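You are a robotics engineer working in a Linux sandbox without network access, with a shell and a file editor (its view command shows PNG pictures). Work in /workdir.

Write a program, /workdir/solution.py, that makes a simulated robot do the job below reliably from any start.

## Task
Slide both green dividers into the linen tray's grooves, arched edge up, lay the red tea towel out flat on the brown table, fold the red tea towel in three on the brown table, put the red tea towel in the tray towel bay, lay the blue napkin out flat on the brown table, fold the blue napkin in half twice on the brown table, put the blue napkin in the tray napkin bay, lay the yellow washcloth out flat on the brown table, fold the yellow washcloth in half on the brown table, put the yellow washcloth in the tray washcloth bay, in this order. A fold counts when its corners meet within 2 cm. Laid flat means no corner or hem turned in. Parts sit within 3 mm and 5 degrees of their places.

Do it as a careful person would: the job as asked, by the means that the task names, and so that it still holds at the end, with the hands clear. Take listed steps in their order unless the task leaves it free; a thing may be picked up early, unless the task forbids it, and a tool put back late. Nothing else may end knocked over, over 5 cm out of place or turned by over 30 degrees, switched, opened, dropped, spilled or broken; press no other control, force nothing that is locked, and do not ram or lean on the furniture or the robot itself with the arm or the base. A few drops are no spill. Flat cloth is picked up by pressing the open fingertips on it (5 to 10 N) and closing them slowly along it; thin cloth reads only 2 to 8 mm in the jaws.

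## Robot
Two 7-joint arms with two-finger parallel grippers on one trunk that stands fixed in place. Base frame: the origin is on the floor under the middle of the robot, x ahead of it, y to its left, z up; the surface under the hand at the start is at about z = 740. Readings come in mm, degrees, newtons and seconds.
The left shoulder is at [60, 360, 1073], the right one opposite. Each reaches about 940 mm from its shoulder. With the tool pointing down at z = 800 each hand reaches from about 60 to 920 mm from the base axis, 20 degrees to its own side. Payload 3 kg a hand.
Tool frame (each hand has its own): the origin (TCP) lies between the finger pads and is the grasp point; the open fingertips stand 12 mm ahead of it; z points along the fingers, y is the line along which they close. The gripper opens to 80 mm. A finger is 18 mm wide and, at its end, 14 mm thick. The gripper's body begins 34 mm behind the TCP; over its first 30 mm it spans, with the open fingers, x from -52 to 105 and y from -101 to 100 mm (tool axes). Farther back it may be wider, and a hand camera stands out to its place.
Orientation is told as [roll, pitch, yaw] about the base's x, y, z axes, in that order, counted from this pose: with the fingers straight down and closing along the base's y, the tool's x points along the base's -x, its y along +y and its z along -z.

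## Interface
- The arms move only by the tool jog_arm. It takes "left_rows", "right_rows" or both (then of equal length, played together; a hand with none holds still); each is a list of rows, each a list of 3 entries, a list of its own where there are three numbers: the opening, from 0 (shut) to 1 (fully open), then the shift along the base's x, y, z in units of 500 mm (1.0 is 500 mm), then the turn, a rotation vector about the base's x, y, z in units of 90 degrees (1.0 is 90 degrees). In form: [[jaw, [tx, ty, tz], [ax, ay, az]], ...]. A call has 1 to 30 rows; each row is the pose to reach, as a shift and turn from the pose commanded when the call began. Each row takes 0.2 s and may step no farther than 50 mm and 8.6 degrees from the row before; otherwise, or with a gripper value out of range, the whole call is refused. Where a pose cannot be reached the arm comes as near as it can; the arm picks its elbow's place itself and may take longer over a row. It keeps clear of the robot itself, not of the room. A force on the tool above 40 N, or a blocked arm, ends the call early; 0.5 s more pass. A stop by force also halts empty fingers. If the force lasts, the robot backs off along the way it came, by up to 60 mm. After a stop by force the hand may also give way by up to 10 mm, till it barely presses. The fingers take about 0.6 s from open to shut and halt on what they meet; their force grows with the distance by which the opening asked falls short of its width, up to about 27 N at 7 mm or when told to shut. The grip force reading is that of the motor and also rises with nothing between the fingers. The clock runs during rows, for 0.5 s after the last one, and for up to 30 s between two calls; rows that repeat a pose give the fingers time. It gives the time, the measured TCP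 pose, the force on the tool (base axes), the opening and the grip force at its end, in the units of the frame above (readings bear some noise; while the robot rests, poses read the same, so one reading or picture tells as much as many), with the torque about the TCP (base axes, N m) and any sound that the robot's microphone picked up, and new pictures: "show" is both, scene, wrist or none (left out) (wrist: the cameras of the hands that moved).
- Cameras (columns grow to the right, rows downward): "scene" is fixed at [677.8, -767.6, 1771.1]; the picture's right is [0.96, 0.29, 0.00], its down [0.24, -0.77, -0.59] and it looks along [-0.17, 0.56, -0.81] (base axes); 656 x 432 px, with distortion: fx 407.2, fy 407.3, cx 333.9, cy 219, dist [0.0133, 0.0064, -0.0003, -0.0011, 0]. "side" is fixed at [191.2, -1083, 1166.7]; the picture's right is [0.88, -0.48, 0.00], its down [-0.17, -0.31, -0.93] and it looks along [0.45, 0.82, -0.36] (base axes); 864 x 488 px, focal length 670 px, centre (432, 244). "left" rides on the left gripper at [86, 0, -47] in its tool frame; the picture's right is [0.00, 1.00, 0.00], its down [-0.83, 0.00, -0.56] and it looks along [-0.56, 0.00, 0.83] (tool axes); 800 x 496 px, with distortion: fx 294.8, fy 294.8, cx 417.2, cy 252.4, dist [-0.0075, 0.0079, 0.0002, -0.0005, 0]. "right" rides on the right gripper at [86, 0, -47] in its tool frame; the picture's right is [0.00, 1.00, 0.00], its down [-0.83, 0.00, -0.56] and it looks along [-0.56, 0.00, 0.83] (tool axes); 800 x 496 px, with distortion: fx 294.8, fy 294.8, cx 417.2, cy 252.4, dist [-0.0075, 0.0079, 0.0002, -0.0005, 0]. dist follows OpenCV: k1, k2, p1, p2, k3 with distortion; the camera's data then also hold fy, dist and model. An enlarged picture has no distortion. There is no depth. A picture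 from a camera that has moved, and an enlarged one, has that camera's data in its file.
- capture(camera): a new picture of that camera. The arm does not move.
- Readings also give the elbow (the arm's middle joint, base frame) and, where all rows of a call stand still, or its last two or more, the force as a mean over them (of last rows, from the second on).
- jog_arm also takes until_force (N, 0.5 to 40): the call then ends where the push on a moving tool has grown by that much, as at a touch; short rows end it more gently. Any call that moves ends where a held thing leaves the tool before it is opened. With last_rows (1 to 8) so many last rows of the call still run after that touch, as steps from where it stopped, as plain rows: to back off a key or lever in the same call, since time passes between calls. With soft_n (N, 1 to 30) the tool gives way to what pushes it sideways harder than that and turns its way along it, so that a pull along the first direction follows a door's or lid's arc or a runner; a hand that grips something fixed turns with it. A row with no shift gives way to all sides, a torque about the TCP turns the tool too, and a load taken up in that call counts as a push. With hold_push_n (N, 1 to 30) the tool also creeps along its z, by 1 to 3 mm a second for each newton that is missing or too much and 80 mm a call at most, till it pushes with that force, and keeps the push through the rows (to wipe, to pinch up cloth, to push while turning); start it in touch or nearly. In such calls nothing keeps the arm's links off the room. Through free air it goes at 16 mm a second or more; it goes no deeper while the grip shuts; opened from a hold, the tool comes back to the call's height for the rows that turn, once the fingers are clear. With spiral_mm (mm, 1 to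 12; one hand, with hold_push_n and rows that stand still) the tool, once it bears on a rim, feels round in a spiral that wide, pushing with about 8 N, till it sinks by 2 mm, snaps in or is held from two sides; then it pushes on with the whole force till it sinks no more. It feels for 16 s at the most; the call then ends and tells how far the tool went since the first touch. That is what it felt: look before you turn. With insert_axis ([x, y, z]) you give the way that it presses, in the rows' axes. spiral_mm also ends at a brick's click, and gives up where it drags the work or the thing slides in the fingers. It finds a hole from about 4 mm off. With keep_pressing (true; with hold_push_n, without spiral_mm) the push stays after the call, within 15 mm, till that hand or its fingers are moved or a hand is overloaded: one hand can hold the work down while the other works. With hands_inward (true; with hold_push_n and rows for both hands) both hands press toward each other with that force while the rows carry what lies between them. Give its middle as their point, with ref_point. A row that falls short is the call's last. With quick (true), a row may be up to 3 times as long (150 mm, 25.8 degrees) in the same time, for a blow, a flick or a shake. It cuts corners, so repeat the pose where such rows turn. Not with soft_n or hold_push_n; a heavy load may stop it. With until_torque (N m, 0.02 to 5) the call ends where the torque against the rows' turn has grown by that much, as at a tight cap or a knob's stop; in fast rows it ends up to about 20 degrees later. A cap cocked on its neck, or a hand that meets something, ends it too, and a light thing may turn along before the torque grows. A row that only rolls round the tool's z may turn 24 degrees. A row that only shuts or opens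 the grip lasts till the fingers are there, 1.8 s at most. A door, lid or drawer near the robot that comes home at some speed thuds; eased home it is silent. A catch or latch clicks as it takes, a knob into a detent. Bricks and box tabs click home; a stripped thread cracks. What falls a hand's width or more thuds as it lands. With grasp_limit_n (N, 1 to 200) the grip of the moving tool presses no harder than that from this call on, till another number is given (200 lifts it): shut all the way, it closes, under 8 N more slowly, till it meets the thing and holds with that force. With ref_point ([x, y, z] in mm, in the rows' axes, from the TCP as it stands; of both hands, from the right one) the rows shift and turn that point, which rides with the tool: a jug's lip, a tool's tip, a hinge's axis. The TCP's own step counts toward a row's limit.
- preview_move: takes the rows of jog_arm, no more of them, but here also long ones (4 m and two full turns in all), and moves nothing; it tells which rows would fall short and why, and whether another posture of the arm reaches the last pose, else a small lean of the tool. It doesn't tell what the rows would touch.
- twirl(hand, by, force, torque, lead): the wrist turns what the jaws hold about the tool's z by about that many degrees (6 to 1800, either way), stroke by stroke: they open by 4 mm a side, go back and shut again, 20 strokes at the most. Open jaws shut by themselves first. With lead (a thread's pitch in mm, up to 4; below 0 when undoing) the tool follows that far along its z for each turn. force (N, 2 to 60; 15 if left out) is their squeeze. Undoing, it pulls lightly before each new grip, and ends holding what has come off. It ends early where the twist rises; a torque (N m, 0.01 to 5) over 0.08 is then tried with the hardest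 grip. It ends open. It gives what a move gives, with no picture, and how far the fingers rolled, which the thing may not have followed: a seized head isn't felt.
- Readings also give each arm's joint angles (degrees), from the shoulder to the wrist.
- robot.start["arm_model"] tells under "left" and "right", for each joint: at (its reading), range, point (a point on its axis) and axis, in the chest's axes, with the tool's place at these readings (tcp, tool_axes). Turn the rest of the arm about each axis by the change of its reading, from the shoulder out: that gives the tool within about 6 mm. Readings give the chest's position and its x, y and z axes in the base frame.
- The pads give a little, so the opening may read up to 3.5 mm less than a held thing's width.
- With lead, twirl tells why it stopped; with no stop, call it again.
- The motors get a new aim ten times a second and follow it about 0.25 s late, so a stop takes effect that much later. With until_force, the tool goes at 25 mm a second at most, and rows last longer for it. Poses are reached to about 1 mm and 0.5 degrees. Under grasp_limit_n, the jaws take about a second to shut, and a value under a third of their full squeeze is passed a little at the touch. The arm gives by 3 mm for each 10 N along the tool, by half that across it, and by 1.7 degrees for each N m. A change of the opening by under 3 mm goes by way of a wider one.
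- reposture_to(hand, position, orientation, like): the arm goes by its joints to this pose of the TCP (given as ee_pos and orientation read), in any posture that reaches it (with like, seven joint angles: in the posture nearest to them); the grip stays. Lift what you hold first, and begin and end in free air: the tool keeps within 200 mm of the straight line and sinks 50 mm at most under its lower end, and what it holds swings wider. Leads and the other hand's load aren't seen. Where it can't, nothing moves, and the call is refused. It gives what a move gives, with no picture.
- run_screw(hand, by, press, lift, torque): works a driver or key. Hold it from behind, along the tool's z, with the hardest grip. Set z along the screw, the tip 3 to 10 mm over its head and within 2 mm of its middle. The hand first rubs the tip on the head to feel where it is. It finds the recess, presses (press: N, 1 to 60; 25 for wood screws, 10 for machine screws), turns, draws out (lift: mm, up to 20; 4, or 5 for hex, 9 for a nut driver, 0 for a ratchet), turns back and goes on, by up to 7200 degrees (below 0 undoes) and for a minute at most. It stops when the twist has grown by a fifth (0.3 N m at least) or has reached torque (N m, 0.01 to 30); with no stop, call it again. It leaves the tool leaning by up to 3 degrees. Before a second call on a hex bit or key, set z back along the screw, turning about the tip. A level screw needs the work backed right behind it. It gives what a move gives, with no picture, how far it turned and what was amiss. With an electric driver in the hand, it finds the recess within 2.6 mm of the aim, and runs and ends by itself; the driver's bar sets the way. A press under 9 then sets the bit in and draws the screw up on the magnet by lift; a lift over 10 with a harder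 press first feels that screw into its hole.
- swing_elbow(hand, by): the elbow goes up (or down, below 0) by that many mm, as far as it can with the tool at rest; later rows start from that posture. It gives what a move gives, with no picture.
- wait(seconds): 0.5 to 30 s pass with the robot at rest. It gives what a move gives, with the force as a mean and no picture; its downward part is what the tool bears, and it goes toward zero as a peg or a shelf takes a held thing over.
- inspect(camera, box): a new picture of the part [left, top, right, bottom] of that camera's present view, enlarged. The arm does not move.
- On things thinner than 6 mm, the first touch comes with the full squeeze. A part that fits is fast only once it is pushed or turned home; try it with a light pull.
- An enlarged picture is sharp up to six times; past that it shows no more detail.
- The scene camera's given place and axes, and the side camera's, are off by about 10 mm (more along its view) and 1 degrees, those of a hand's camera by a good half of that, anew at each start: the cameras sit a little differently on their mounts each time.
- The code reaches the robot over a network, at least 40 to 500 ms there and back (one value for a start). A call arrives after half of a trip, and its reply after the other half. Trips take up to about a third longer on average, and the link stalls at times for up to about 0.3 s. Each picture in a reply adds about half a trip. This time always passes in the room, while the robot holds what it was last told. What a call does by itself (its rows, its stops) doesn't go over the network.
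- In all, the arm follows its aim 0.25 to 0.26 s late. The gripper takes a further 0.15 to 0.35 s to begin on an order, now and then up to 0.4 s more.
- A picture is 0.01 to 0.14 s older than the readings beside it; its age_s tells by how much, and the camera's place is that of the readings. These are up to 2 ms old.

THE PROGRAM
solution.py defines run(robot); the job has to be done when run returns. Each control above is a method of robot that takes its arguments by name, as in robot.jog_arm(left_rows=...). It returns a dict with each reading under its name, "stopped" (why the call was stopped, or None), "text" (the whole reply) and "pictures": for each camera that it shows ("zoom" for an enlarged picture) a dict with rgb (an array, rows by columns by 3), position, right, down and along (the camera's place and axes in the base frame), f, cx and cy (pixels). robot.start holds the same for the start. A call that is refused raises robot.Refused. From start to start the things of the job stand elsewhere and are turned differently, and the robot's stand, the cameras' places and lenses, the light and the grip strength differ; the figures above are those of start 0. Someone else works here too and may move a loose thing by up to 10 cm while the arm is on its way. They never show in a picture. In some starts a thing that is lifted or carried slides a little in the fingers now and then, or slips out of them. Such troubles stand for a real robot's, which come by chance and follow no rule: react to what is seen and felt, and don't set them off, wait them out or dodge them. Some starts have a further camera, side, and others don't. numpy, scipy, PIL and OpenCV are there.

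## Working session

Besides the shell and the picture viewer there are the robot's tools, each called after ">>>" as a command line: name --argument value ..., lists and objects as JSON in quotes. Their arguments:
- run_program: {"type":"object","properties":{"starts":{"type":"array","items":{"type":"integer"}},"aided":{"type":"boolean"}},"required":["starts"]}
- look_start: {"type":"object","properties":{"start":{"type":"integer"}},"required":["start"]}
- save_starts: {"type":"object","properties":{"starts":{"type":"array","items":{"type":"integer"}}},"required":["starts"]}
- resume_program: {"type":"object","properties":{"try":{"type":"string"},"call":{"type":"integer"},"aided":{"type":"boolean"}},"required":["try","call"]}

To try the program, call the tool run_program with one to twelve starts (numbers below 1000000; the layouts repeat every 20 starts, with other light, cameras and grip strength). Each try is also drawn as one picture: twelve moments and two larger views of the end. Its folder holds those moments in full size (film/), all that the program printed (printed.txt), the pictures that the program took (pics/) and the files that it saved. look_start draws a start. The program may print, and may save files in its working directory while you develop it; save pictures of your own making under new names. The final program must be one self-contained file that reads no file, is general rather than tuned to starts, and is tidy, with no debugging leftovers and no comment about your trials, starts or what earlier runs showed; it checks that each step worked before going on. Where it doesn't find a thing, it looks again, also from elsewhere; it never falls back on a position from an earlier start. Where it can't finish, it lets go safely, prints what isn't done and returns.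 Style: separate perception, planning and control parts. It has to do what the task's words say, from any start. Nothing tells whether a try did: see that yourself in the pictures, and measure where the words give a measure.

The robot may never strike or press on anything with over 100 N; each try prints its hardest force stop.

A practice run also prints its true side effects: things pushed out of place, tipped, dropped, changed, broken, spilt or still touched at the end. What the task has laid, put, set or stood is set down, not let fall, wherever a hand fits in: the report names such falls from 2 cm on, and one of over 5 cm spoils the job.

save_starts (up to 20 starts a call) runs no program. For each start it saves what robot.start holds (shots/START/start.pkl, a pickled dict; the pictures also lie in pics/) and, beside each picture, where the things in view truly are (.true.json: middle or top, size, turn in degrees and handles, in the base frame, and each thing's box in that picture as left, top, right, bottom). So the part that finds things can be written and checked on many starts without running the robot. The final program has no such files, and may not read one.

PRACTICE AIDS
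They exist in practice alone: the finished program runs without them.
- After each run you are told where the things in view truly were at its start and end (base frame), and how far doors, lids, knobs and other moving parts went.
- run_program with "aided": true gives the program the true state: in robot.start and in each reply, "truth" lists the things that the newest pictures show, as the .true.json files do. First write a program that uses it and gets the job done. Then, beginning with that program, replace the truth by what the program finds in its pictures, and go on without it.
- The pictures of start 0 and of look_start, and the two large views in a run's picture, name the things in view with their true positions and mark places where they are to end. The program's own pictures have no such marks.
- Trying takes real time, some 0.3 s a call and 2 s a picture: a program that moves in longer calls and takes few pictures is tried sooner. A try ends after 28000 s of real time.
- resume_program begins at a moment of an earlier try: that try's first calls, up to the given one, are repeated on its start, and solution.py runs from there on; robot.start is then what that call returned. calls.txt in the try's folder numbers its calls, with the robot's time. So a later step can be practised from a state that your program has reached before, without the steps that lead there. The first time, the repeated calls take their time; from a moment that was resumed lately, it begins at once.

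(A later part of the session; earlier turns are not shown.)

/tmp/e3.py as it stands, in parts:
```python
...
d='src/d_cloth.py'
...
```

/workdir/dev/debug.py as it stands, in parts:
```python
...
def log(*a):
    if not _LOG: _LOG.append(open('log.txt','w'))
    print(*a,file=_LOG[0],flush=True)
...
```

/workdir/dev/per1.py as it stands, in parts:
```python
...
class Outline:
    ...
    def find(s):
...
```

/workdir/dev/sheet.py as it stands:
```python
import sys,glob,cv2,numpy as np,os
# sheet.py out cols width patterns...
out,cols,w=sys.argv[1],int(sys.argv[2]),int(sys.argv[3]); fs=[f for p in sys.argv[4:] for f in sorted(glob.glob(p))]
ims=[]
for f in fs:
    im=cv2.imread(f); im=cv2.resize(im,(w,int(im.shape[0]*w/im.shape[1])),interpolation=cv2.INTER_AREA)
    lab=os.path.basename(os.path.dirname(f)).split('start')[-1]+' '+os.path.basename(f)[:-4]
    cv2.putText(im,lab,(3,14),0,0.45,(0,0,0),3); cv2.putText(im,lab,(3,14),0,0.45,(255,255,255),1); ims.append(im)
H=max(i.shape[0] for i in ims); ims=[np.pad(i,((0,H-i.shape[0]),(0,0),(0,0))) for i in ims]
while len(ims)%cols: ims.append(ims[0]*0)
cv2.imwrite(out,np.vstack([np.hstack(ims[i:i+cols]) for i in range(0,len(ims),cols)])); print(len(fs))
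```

```bash
cd /workdir; for s in 0 1 2 3 4 5 6 7 8 9 10 11; do echo == $s; grep -E "NOTE|Trace|Error|REFUSED" runs/019_start$s/log.txt | grep -vE "NOTE (drape laid|lay_in down)|BAY [a-z]* None" | sed 's/NOTE //' | cut -c1-90 | tr '\n' '|'; echo; done; tail -12 runs/019_start5/log.txt | cut -c1-250
```

```text
== 0
FLAT red 256 409 255 409 c5 b5 t=456|drape hang [2.6, 2.6]|FOLD red 1 True 262 137 263 142 c6 b8 t=502|lay_in hang [1.5, 2.5]|BAY red 252 144 268 152 c11 b9 [ 620.7 -477.3] 0.3|STOW red True L22 t=638|FLAT blue 294 289 292 292 c7 b7 t=763|drape hang [1.6, 1.9]|FOLD blue 1 True 148 299 148 302 c11 b9 t=806|drape hang [3.7, 10.2]|FOLD blue 2 False 223 135 152 210 c50 b40 t=850|   REFUSED reposture_to it found no way there; nothing moved|Unfinished the blue napkin would not lie flat|
== 1
FLAT blue 300 289 282 280 c6 b7 t=530|drape hang [2.2, 2.2]|FOLD blue 1 True 148 293 145 296 c7 b6 t=571|drape hang [4.3, 10.9]|FOLD blue 2 False 235 134 147 223 c72 b43 t=619|   REFUSED reposture_to it found no way there; nothing moved|FLAT blue 292 290 295 291 c6 b7 t=866|drape hang [2.0, 2.1]|FOLD blue 1 True 147 292 147 296 c4 b5 t=905|drape hang [2.2, 4.5]|FOLD blue 2 False 144 123 154 149 c17 b14 t=953|Unfinished the blue napkin would not lie flat|
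== 2
FLAT red 253 410 254 406 c4 b4 t=547|drape hang [2.4, 2.4]|FOLD red 1 True 259 129 268 137 c6 b6 t=598|lay_in hang [2.7, 2.8]|BAY red 247 159 262 154 c18 b19 [ 625.6 -480.3] 0.2|STOW red False L28 t=723|Unfinished the red tea towel would not lie flat|
== 3
FLAT blue 294 287 293 283 c4 b7 t=440|drape hang [2.0, 2.0]|FOLD blue 1 True 142 293 151 297 c2 b5 t=512|drape hang [2.4, 2.2]|FOLD blue 2 False 135 107 180 148 c27 b24 t=556|Unfinished the blue napkin would not lie flat|
== 4
FLAT red 258 410 257 405 c4 b6 t=407|drape hang [2.5, 2.6]|FOLD red 1 True 258 140 261 142 c6 b7 t=464|STOW red False L22 t=609|Unfinished the red tea towel would not lie flat|
== 5
FLAT blue 285 290 295 286 c5 b6 t=331|drape hang [2.2, 2.0]|Unfinished the blue napkin was not found|
== 6
FLAT yellow 261 267 252 264 c4 b6 t=374|drape hang [4.2, 5.4]|FOLD yellow 1 True 264 137 262 135 c4 b6 t=422|lay_in hang [3.3]|BAY yellow 250 220 297 83 c34 b35 [ 625.6 -479.3] 0.6|STOW yellow False L32 t=508|FLAT yellow 270 258 264 257 c4 b6 t=681|drape hang [4.3, 4.0]|FOLD yellow 1 True 273 133 272 131 c6 b6 t=723|lay_in hang [7.3]|BAY yellow 267 132 269 128 c10 b9 [ 625.8 -479.3] 0.6|STOW yellow True H46 t=785|Unfinished the blue napkin would not lie flat|
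== 7
FLAT yellow 271 253 262 253 c7 b8 t=423|drape hang [3.4, 2.9]|FOLD yellow 1 True 273 129 270 130 c6 b6 t=464|BAY yellow 48 67 40 76 c8 b8 [ 624.9 -479.5] 0.0|lay_in hang [3.9]|BAY yellow 240 249 344 94 c63 b31 [ 625.6 -474.2] 0.8|STOW yellow False L32 t=550|   REFUSED reposture_to it found no way there; nothing moved|   REFUSED reposture_to it found no way there; nothing moved|   REFUSED reposture_to it found no way there; nothing moved|   REFUSED reposture_to it found no way there; nothing moved|   REFUSED reposture_to it found no way there; nothing moved|   REFUSED reposture_to it found no way there; nothing moved|Unfinished the yellow washcloth would not lie flat|
== 8
   REFUSED reposture_to it found no way there; nothing moved|   REFUSED reposture_to it found no way there; nothing moved|   REFUSED reposture_to it found no way there; nothing moved|FLAT red 256 414 257 411 c4 b4 t=646|drape hang [2.5, 2.1]|FOLD red 1 True 260 136 252 136 c2 b7 t=690|lay_in hang [2.4, 2.4]|BAY red 252 141 255 147 c23 b23 [ 622.1 -481.8] -0.1|STOW red False L18 t=811|   REFUSED reposture_to it found no way there; nothing moved|Unfinished the red tea towel would not lie flat|
== 9
FLAT blue 288 284 297 287 c5 b7 t=328|FOLD blue 1 False 95 296 88 300 c10 b10 t=367|FLAT blue 293 281 289 287 c6 b9 t=525|drape hang [1.9, 2.1]|FOLD blue 1 True 146 294 145 292 c5 b5 t=568|drape hang [2.3, 9.2]|FOLD blue 2 False 157 171 153 147 c17 b16 t=624|FLAT blue 293 291 294 287 c6 b6 t=815|drape hang [2.1, 2.0]|FOLD blue 1 True 147 294 149 295 c5 b6 t=863|drape hang [2.3, 9.6]|FOLD blue 2 False 188 151 144 181 c32 b32 t=912|Unfinished the blue napkin would not lie flat|
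== 10
FLAT red 257 404 254 408 c6 b9 t=688|drape hang [2.7, 2.6]|FOLD red 1 True 259 136 262 145 c8 b10 t=740|STOW red False L28 t=839|Unfinished the red tea towel would not lie flat|
== 11
FLAT blue 288 284 292 289 c4 b9 t=289|drape hang [2.4, 2.1]|FOLD blue 1 True 145 290 142 295 c3 b6 t=332|drape hang [3.5, 10.9]|FOLD blue 2 False 139 129 165 121 c12 b12 t=384|FLAT blue 290 289 291 287 c4 b4 t=862|drape hang [1.9, 2.0]|FOLD blue 1 True 149 298 148 298 c7 b7 t=903|drape hang [10.1, 10.9]|FOLD blue 2 False 257 130 141 236 c82 b42 t=942|Unfinished the blue napkin would not lie flat|
[177] fly<clear_for t=397.2 hand posi orie like  l:[330.0,470.1,1120.0][0.2,-0.2,-90.2] F[ 0.3 -1.2  0. ] w79.7 J[-23,-50,1,154,1,76,-113] E[-113,284,1339] r:[400.0,-380.0,1050.3][0.0,0.1,60.0] F[-0.2 -0.3 -0.5] w80.3 J[-2,-36,-1,156,-1,60,-63] E[-60
[178] fly<view_of t=401.1 hand posi orie like  l:[806.8,50.5,1167.0][0.0,19.8,-179.8] F[0.9 0.  0.5] w79.7 J[23,44,2,45,-10,74,-154] E[319,247,1248] r:[400.0,-379.9,1050.2][0.1,0.2,59.9] F[ 0.2  0.4 -0.4] w80.3 J[-2,-36,-1,156,-1,60,-63] E[-60,-359,1
[179] view_of<look t=402.1  l:[805.6,51.9,1166.0][-0.1,20.2,179.7] F[-0.4  0.2 -0.2] w79.7 J[23,42,2,48,-10,71,-154] E[313,251,1252]
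[180] inspect view_of<look
[181] fly<view_of t=405.7 hand posi orie like  l:[675.8,298.6,1162.6][0.0,24.2,-90.0] F[ 0.4 -0.3  0.1] w79.7 J[15,13,-2,89,-23,84,-74] E[206,324,1360] r:[400.2,-379.7,1050.1][0.1,0.2,60.0] F[ 0.1 -0.8  0.1] w80.3 J[-2,-36,-1,156,-1,60,-63] E[-60,-35
[182] view_of<look t=406.7  l:[677.2,299.0,1162.4][0.1,23.7,-90.1] F[-0.6  0.  -0.4] w79.7 J[15,13,-2,89,-23,84,-74] E[210,323,1363]
[183] inspect view_of<look
[184] fly<clear_for t=409.9 hand posi orie like  l:[329.0,469.8,1119.3][0.0,0.1,-90.0] F[ 0.  -0.2  0.2] w79.7 J[-24,-50,1,154,1,76,-113] E[-111,282,1339] r:[400.0,-379.8,1050.2][0.1,0.2,59.9] F[ 0.1  0.6 -0.6] w80.3 J[-2,-36,-1,156,-1,60,-63] E[-60,
[185] fly<view_of t=413.2 hand posi orie like  l:[329.4,469.8,1119.6][0.0,0.1,-90.0] F[-0.3  0.  -0.3] w79.7 J[-23,-50,1,154,1,76,-113] E[-114,280,1340] r:[627.5,-199.6,1162.8][-0.3,24.2,-0.3] F[ 0.5 -0.2 -0.3] w80.3 J[11,24,3,70,5,110,15] E[258,-316
[186] view_of<look t=414.4  r:[627.9,-200.9,1162.5][0.3,23.9,0.5] F[0.6 0.1 0.5] w80.3 J[11,23,3,71,5,109,14] E[257,-317,1330]
[187] inspect view_of<look
NOTE Unfinished the blue napkin was not found
```

```bash
cd /workdir; cat dev/ev.py; python3 dev/sheet.py v/a.png 8 245 'runs/019_start0/o*.jpg' 'runs/019_start2/o*.jpg' 'runs/019_start4/o*.jpg'
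```

```text
import sys,re
r=sys.argv[1]
for s in sys.argv[2:]:
    out=[];t=0; txt=open(f'/workdir/runs/{r}_start{s}/log.txt').read()
    for l in txt[txt.find('\nscene'):].split('\n'):
        l=l.strip()
        if l.startswith('LOOK'):
            m=re.match(r'LOOK (\w)\w+ area (\S+)',l); out.append(f'{m[1]}{float(m[2])*100:.0f}')
        elif l.startswith('PINCH'):
            w=l.split(); out.append({'turn_over':'F','fold':'F','fold_by_end':'R','spread':'S','trail':'T','shift':'sh','peel':'P'}.get(w[1],w[1])+('X'+''.join(w[3:]) if w[2]=='False' else ''))
        elif 'out of reach' in l: out.append('REACH'+l.split()[0])
        elif 'REFUSED' in l: out.append('ref')
        elif 'STOP' in l and 'changed by' not in l: out.append('!'+l.split()[0]+('force' if 'limit' in l else '' if 'left the' in l else 'block' if 'blocked' in l else '?'))
        elif l.startswith('NOTE') and not re.match(r'NOTE [st] ',l): out.append('{'+l[5:]+'}')
        elif 'Unfinished:' in l or 'Error' in l: out.append('<'+l[-40:].replace('Unfinished: ','')+'>')
        m=re.search(r' t=([\d.]+)',l)
        if m: t=m[1]
    print(s+':',' '.join(out),'t='+t)
57
```

View /workdir/v/a.png

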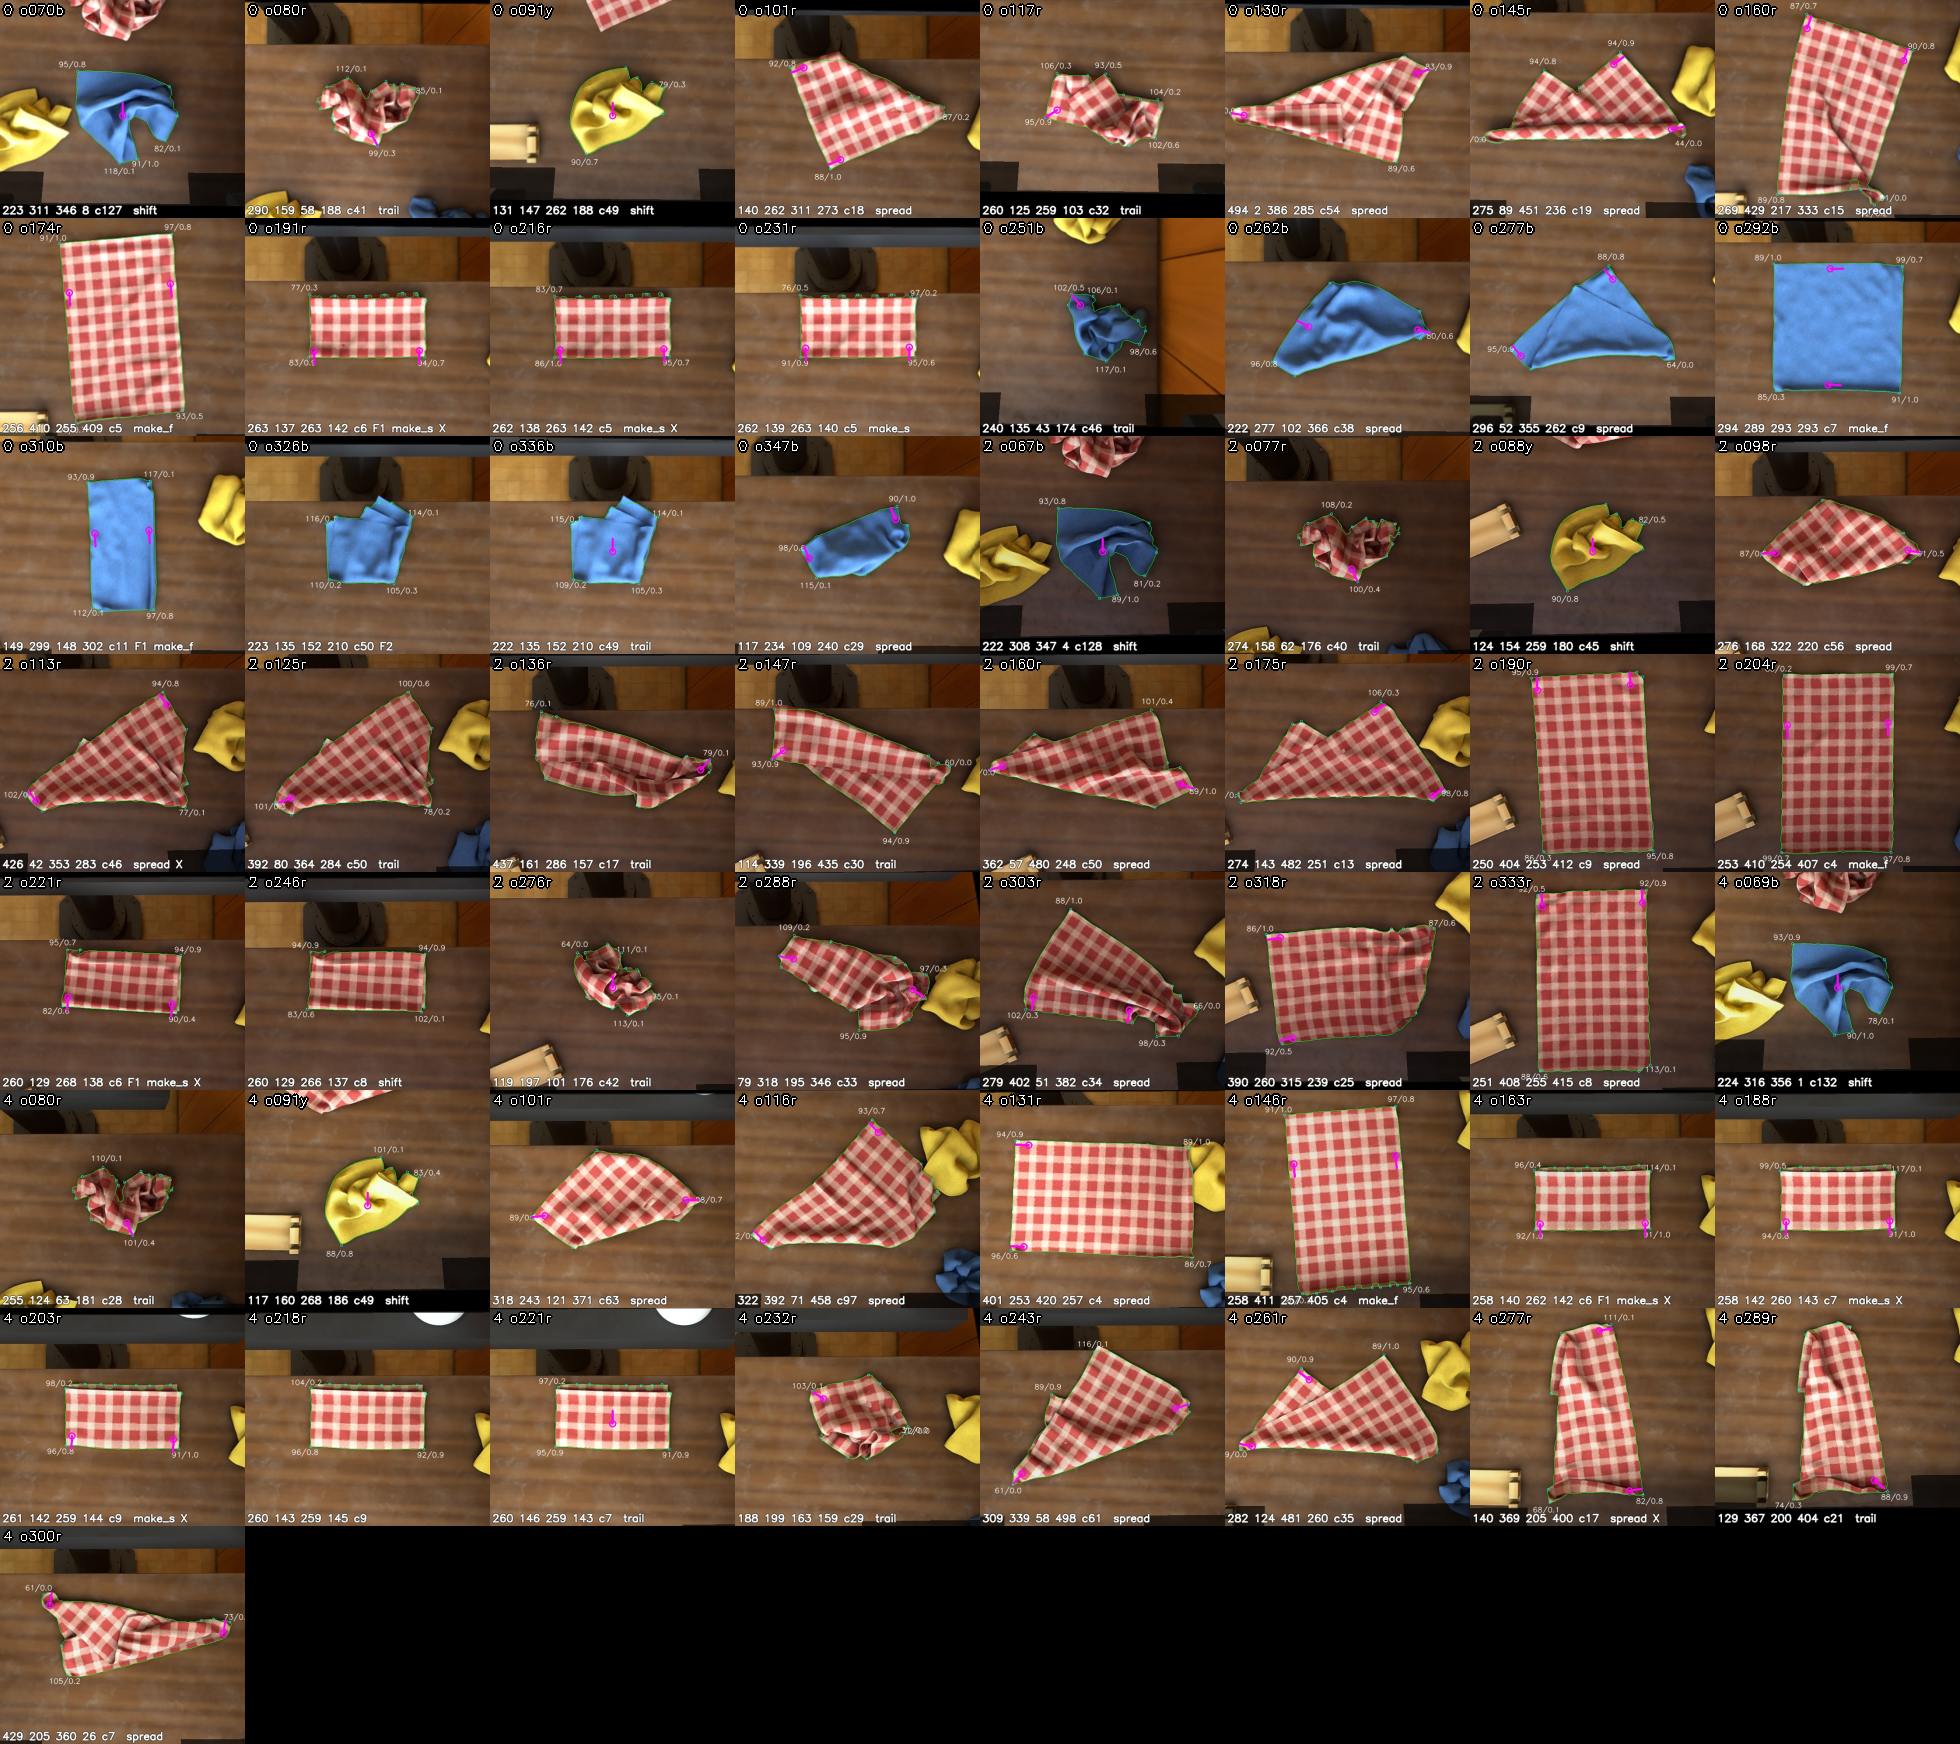

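```bash
cd /workdir; cat > dev/ev.py <<'EOF'
import sys,re
r=sys.argv[1]
for s in sys.argv[2:]:
    out=[];t=0; txt=open(f'/workdir/runs/{r}_start{s}/log.txt').read()
    for l in txt[txt.find('\nscene'):].split('\n'):
        l=l.strip()
        if l.startswith('LOOK'):
            m=re.match(r'LOOK (\w)\w+ area (\S+)',l); out.append(f'{m[1]}{float(m[2])*100:.0f}')
        elif l.startswith('PINCH'):
            w=l.split(); out.append({'make_fold':'F','make_stow':'G','spread':'S','trail':'T','shift':'sh'}.get(w[1],w[1])+('X' if w[2]=='False' else '')+(''.join(w[3:]) if w[2]=='False' or 'make' in w[1] else ''))
        elif 'REFUSED' in l: out.append('ref')
        elif 'STOP' in l and 'changed by' not in l: out.append('!'+l.split()[0]+('force' if 'limit' in l else '' if 'left the' in l else 'block' if 'blocked' in l else '?'))
        elif l.startswith('NOTE') and not re.match(r'NOTE (drape|lay_in|BAY \w+ None)',l): out.append('{'+re.sub(r'\[.*','',l[5:]).replace('True','Y').replace('False','N').replace('yellow ','').replace('blue ','').replace('red ','')+'}')
        elif 'Unfinished:' in l or 'Error' in l: out.append('<'+l[-40:].replace('Unfinished: ','')+'>')
        m=re.search(r' t=([\d.]+)',l)
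        if m: t=m[1]
    print(s+':',' '.join(out),'t='+t)
EOF
python3 dev/ev.py 019 0 1 2 3 4 5 6 7 8 9 10 11; python3 dev/sheet.py v/a.png 4 480 'runs/019_start*/c*_r?_*.jpg' 'runs/019_start*/b[0-9]*.jpg'
```

```text
0: b39 sh r21 T y42 sh r47 S ![109]force r26 T r53 S r49 S r86 S r100 {FLAT 256 409 255 409 c5 b5 t=456} F[2.6,2.6] r35 {FOLD 1 Y 262 137 263 142 c6 b8 t=502} GX[0.0,2.7] r35 GX[0.1,2.9] r35 G[1.5,2.5] {BAY 252 144 268 152 c11 b9 } {STOW Y L22 t=638} b19 T b54 S b56 S b102 {FLAT 294 289 292 292 c7 b7 t=763} ![296]force ![297]force F[1.6,1.9] ![305]force b53 {FOLD 1 Y 148 299 148 302 c11 b9 t=806} F[4.1,10.5] b35 {FOLD 2 N 223 135 152 210 c50 b40 t=850} b34 T b30 ref S {Unfinished the napkin would not lie flat} t=941.1
1: r21 sh b39 T y41 sh b38 SX[0.0,1.6] b37 SX[0.0,2.8] b36 ![172]force T b48 S b46 S b91 S b99 {FLAT 300 289 282 280 c6 b7 t=530} F[2.2,2.2] ![236]force b52 {FOLD 1 Y 148 293 145 296 c7 b6 t=571} F[4.8,10.9] b34 {FOLD 2 N 235 134 147 223 c72 b43 t=619} b34 T b32 ref S b44 T b38 ![310] S b52 S b98 S b102 {FLAT 292 290 295 291 c6 b7 t=866} ![354]force F[2.0,2.1] ![362]force b52 {FOLD 1 Y 147 292 147 296 c4 b5 t=905} F[4.8,4.5] ![376]block b24 {FOLD 2 N 144 123 154 149 c17 b14 t=953} {Unfinished the napkin would not lie flat} t=962.4
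2: b38 sh r20 T y40 sh r41 S r55 SX[0.0,2.9] r56 T r47 T r54 T r54 S r60 S r98 S r99 {FLAT 253 410 254 406 c4 b4 t=547} F[2.4,2.5] r34 {FOLD 1 Y 259 129 268 137 c6 b6 t=598} GX[2.6,0.0] r33 G[2.7,2.8] {BAY 247 159 262 154 c18 b19 } sh {STOW N L28 t=723} r17 ![279] T r40 S r58 S r81 S r99 S {Unfinished the tea towel would not lie flat} t=942.9
3: r20 shX[0.0] r21 shX[0.1] r22 shX[0.2] b39 T r23 sh y41 sh b46 S b79 S b98 S b101 {FLAT 294 287 293 283 c4 b7 t=440} ![180]force ![181]force ![182]force ![183]force FX[0.0,1.9] b100 ![195]force ![196]force ![197]force ![198]force F[2.0,2.0] ![206]force b52 {FOLD 1 Y 142 293 151 297 c2 b5 t=512} F[2.4,2.2] ![220]block ![221]block b23 {FOLD 2 N 135 107 180 148 c27 b24 t=556} b23 T b32 S b82 S b85 S b85 S b67 T b43 S b78 S b83 S {Unfinished the napkin would not lie flat} t=941.4
4: b39 ![72] sh r20 T y41 sh r49 S r66 S r99 S r100 {FLAT 258 410 257 405 c4 b6 t=407} F[2.8,2.6] r35 {FOLD 1 Y 258 140 261 142 c6 b7 t=464} GX[1.7,0.1] r35 GX[0.1,0.8] r35 GX[0.1,0.0] r36 {STOW N L22 t=609} r36 T r28 T r58 S r61 S r62 SX[0.0,2.6] r60 T r42 S {Unfinished the tea towel would not lie flat} t=907.0
5: r20 sh b39 T y41 sh b33 S b66 S b100 {FLAT 285 290 295 286 c5 b6 t=331} ![150]force ![151]force ![152]force ![153]force F[2.2,2.0] ![161]force {Unfinished the napkin was not found} t=414.4
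6: r21 sh b40 sh y41 TX[0.0] y43 TX[0.0] y43 T y55 S y102 ![149] S y102 {FLAT 261 267 252 264 c4 b6 t=374} F[4.2,5.3] y54 {FOLD 1 Y 264 137 262 135 c4 b6 t=422} G[3.6] {BAY 250 220 297 83 c34 b35 } sh {STOW N L32 t=508} y29 T y24 TX[0.0] y25 TX[0.0] y26 T y58 S y103 {FLAT 270 258 264 257 c4 b6 t=681} F[4.3,4.1] y54 {FOLD 1 Y 273 133 272 131 c6 b6 t=723} G[8.3] {BAY 267 132 269 128 c10 b9 } {STOW Y H46 t=785} b20 T b50 S ![330]block ![331]block ![333]block ![334]block ![335]block ![336]block b43 T {Unfinished the napkin would not lie flat} t=907.2
7: r21 sh b39 ![83] sh y40 TX[0.0] y42 T y47 S y44 T y37 T y59 S y62 S y101 {FLAT 271 253 262 253 c7 b8 t=423} F[3.8,2.7] y53 {FOLD 1 Y 273 129 270 130 c6 b6 t=464} {BAY 48 67 40 76 c8 b8 } G[3.9] {BAY 240 249 344 94 c63 b31 } sh {STOW N L32 t=550} y29 ![235] ![236] T y36 TX[0.1] y36 T y47 S y102 S y66 ref ref SX[0.0,5.5] y98 S y77 ref ref S ref y77 ref S {Unfinished the washcloth would not lie flat} t=913.8
8: b38 sh r20 T y41 sh r45 S r62 S r96 SXNone r96 S ![150]force r34 ref S r71 S r96 S r76 ref ref S r93 S r94 S r101 {FLAT 256 414 257 411 c4 b4 t=646} F[2.5,2.1] r34 {FOLD 1 Y 260 136 252 136 c2 b7 t=690} GX[2.8,0.0] r34 G[2.4,2.5] {BAY 252 141 255 147 c23 b23 } sh {STOW N L18 t=811} r14 ![325] T r16 T r37 ref S {Unfinished the tea towel would not lie flat} t=916.7
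9: r20 sh b39 T y41 sh b46 S b98 S b101 {FLAT 288 284 297 287 c5 b7 t=328} ![135]force ![136]force ![137]force F[2.3,1.8] ![139]force b33 {FOLD 1 N 95 296 88 300 c10 b10 t=367} b33 T b30 T b53 S b98 S b99 {FLAT 293 281 289 287 c6 b9 t=525} ![204]force ![205]force ![206]force F[1.9,2.1] ![214]force b52 {FOLD 1 Y 146 294 145 292 c5 b5 t=568} F[3.5,9.3] b29 {FOLD 2 N 157 171 153 147 c17 b16 t=624} b29 T b39 S b90 S b101 S b102 {FLAT 293 291 294 287 c6 b6 t=815} F[2.1,2.0] b53 {FOLD 1 Y 147 294 149 295 c5 b6 t=863} F[2.3,9.7] b32 {FOLD 2 N 188 151 144 181 c32 b32 t=912} {Unfinished the napkin would not lie flat} t=921.9
10: b39 sh r20 T y40 sh r47 S r65 SX[0.2,2.1] r65 ![130]force ![131]force TX[0.0] r66 T ![142] r65 T r48 S r62 S ![181] ![182]block r19 T r41 S r61 S r98 S r100 S r99 {FLAT 257 404 254 408 c6 b9 t=688} F[2.7,2.6] r35 {FOLD 1 Y 259 136 262 145 c8 b10 t=740} ![291] GX[0.5,3.1] r35 GX[0.2,2.0] r34 {STOW N L28 t=839} r34 T r34 TX[0.2] r33 T {Unfinished the tea towel would not lie flat} t=928.5
11: r20 sh b39 T y41 ![89] sh b50 S b58 S b100 {FLAT 288 284 292 289 c4 b9 t=289} ![131]force ![132]force ![133]force ![134]force F[2.4,2.1] ![142]force b51 {FOLD 1 Y 145 290 142 295 c3 b6 t=332} F[3.3,11.0] ![156]block b22 {FOLD 2 N 139 129 165 121 c12 b12 t=384} b22 T b24 T b44 S b49 T b41 T b45 S b54 S b100 ![268]force S b100 S b100 S b103 S b100 S b101 {FLAT 290 289 291 287 c4 b4 t=862} F[1.9,2.0] b53 {FOLD 1 Y 149 298 148 298 c7 b7 t=903} F[10.2,10.9] b35 {FOLD 2 N 257 130 141 236 c82 b42 t=942} {Unfinished the napkin would not lie flat} t=951.3
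17
```

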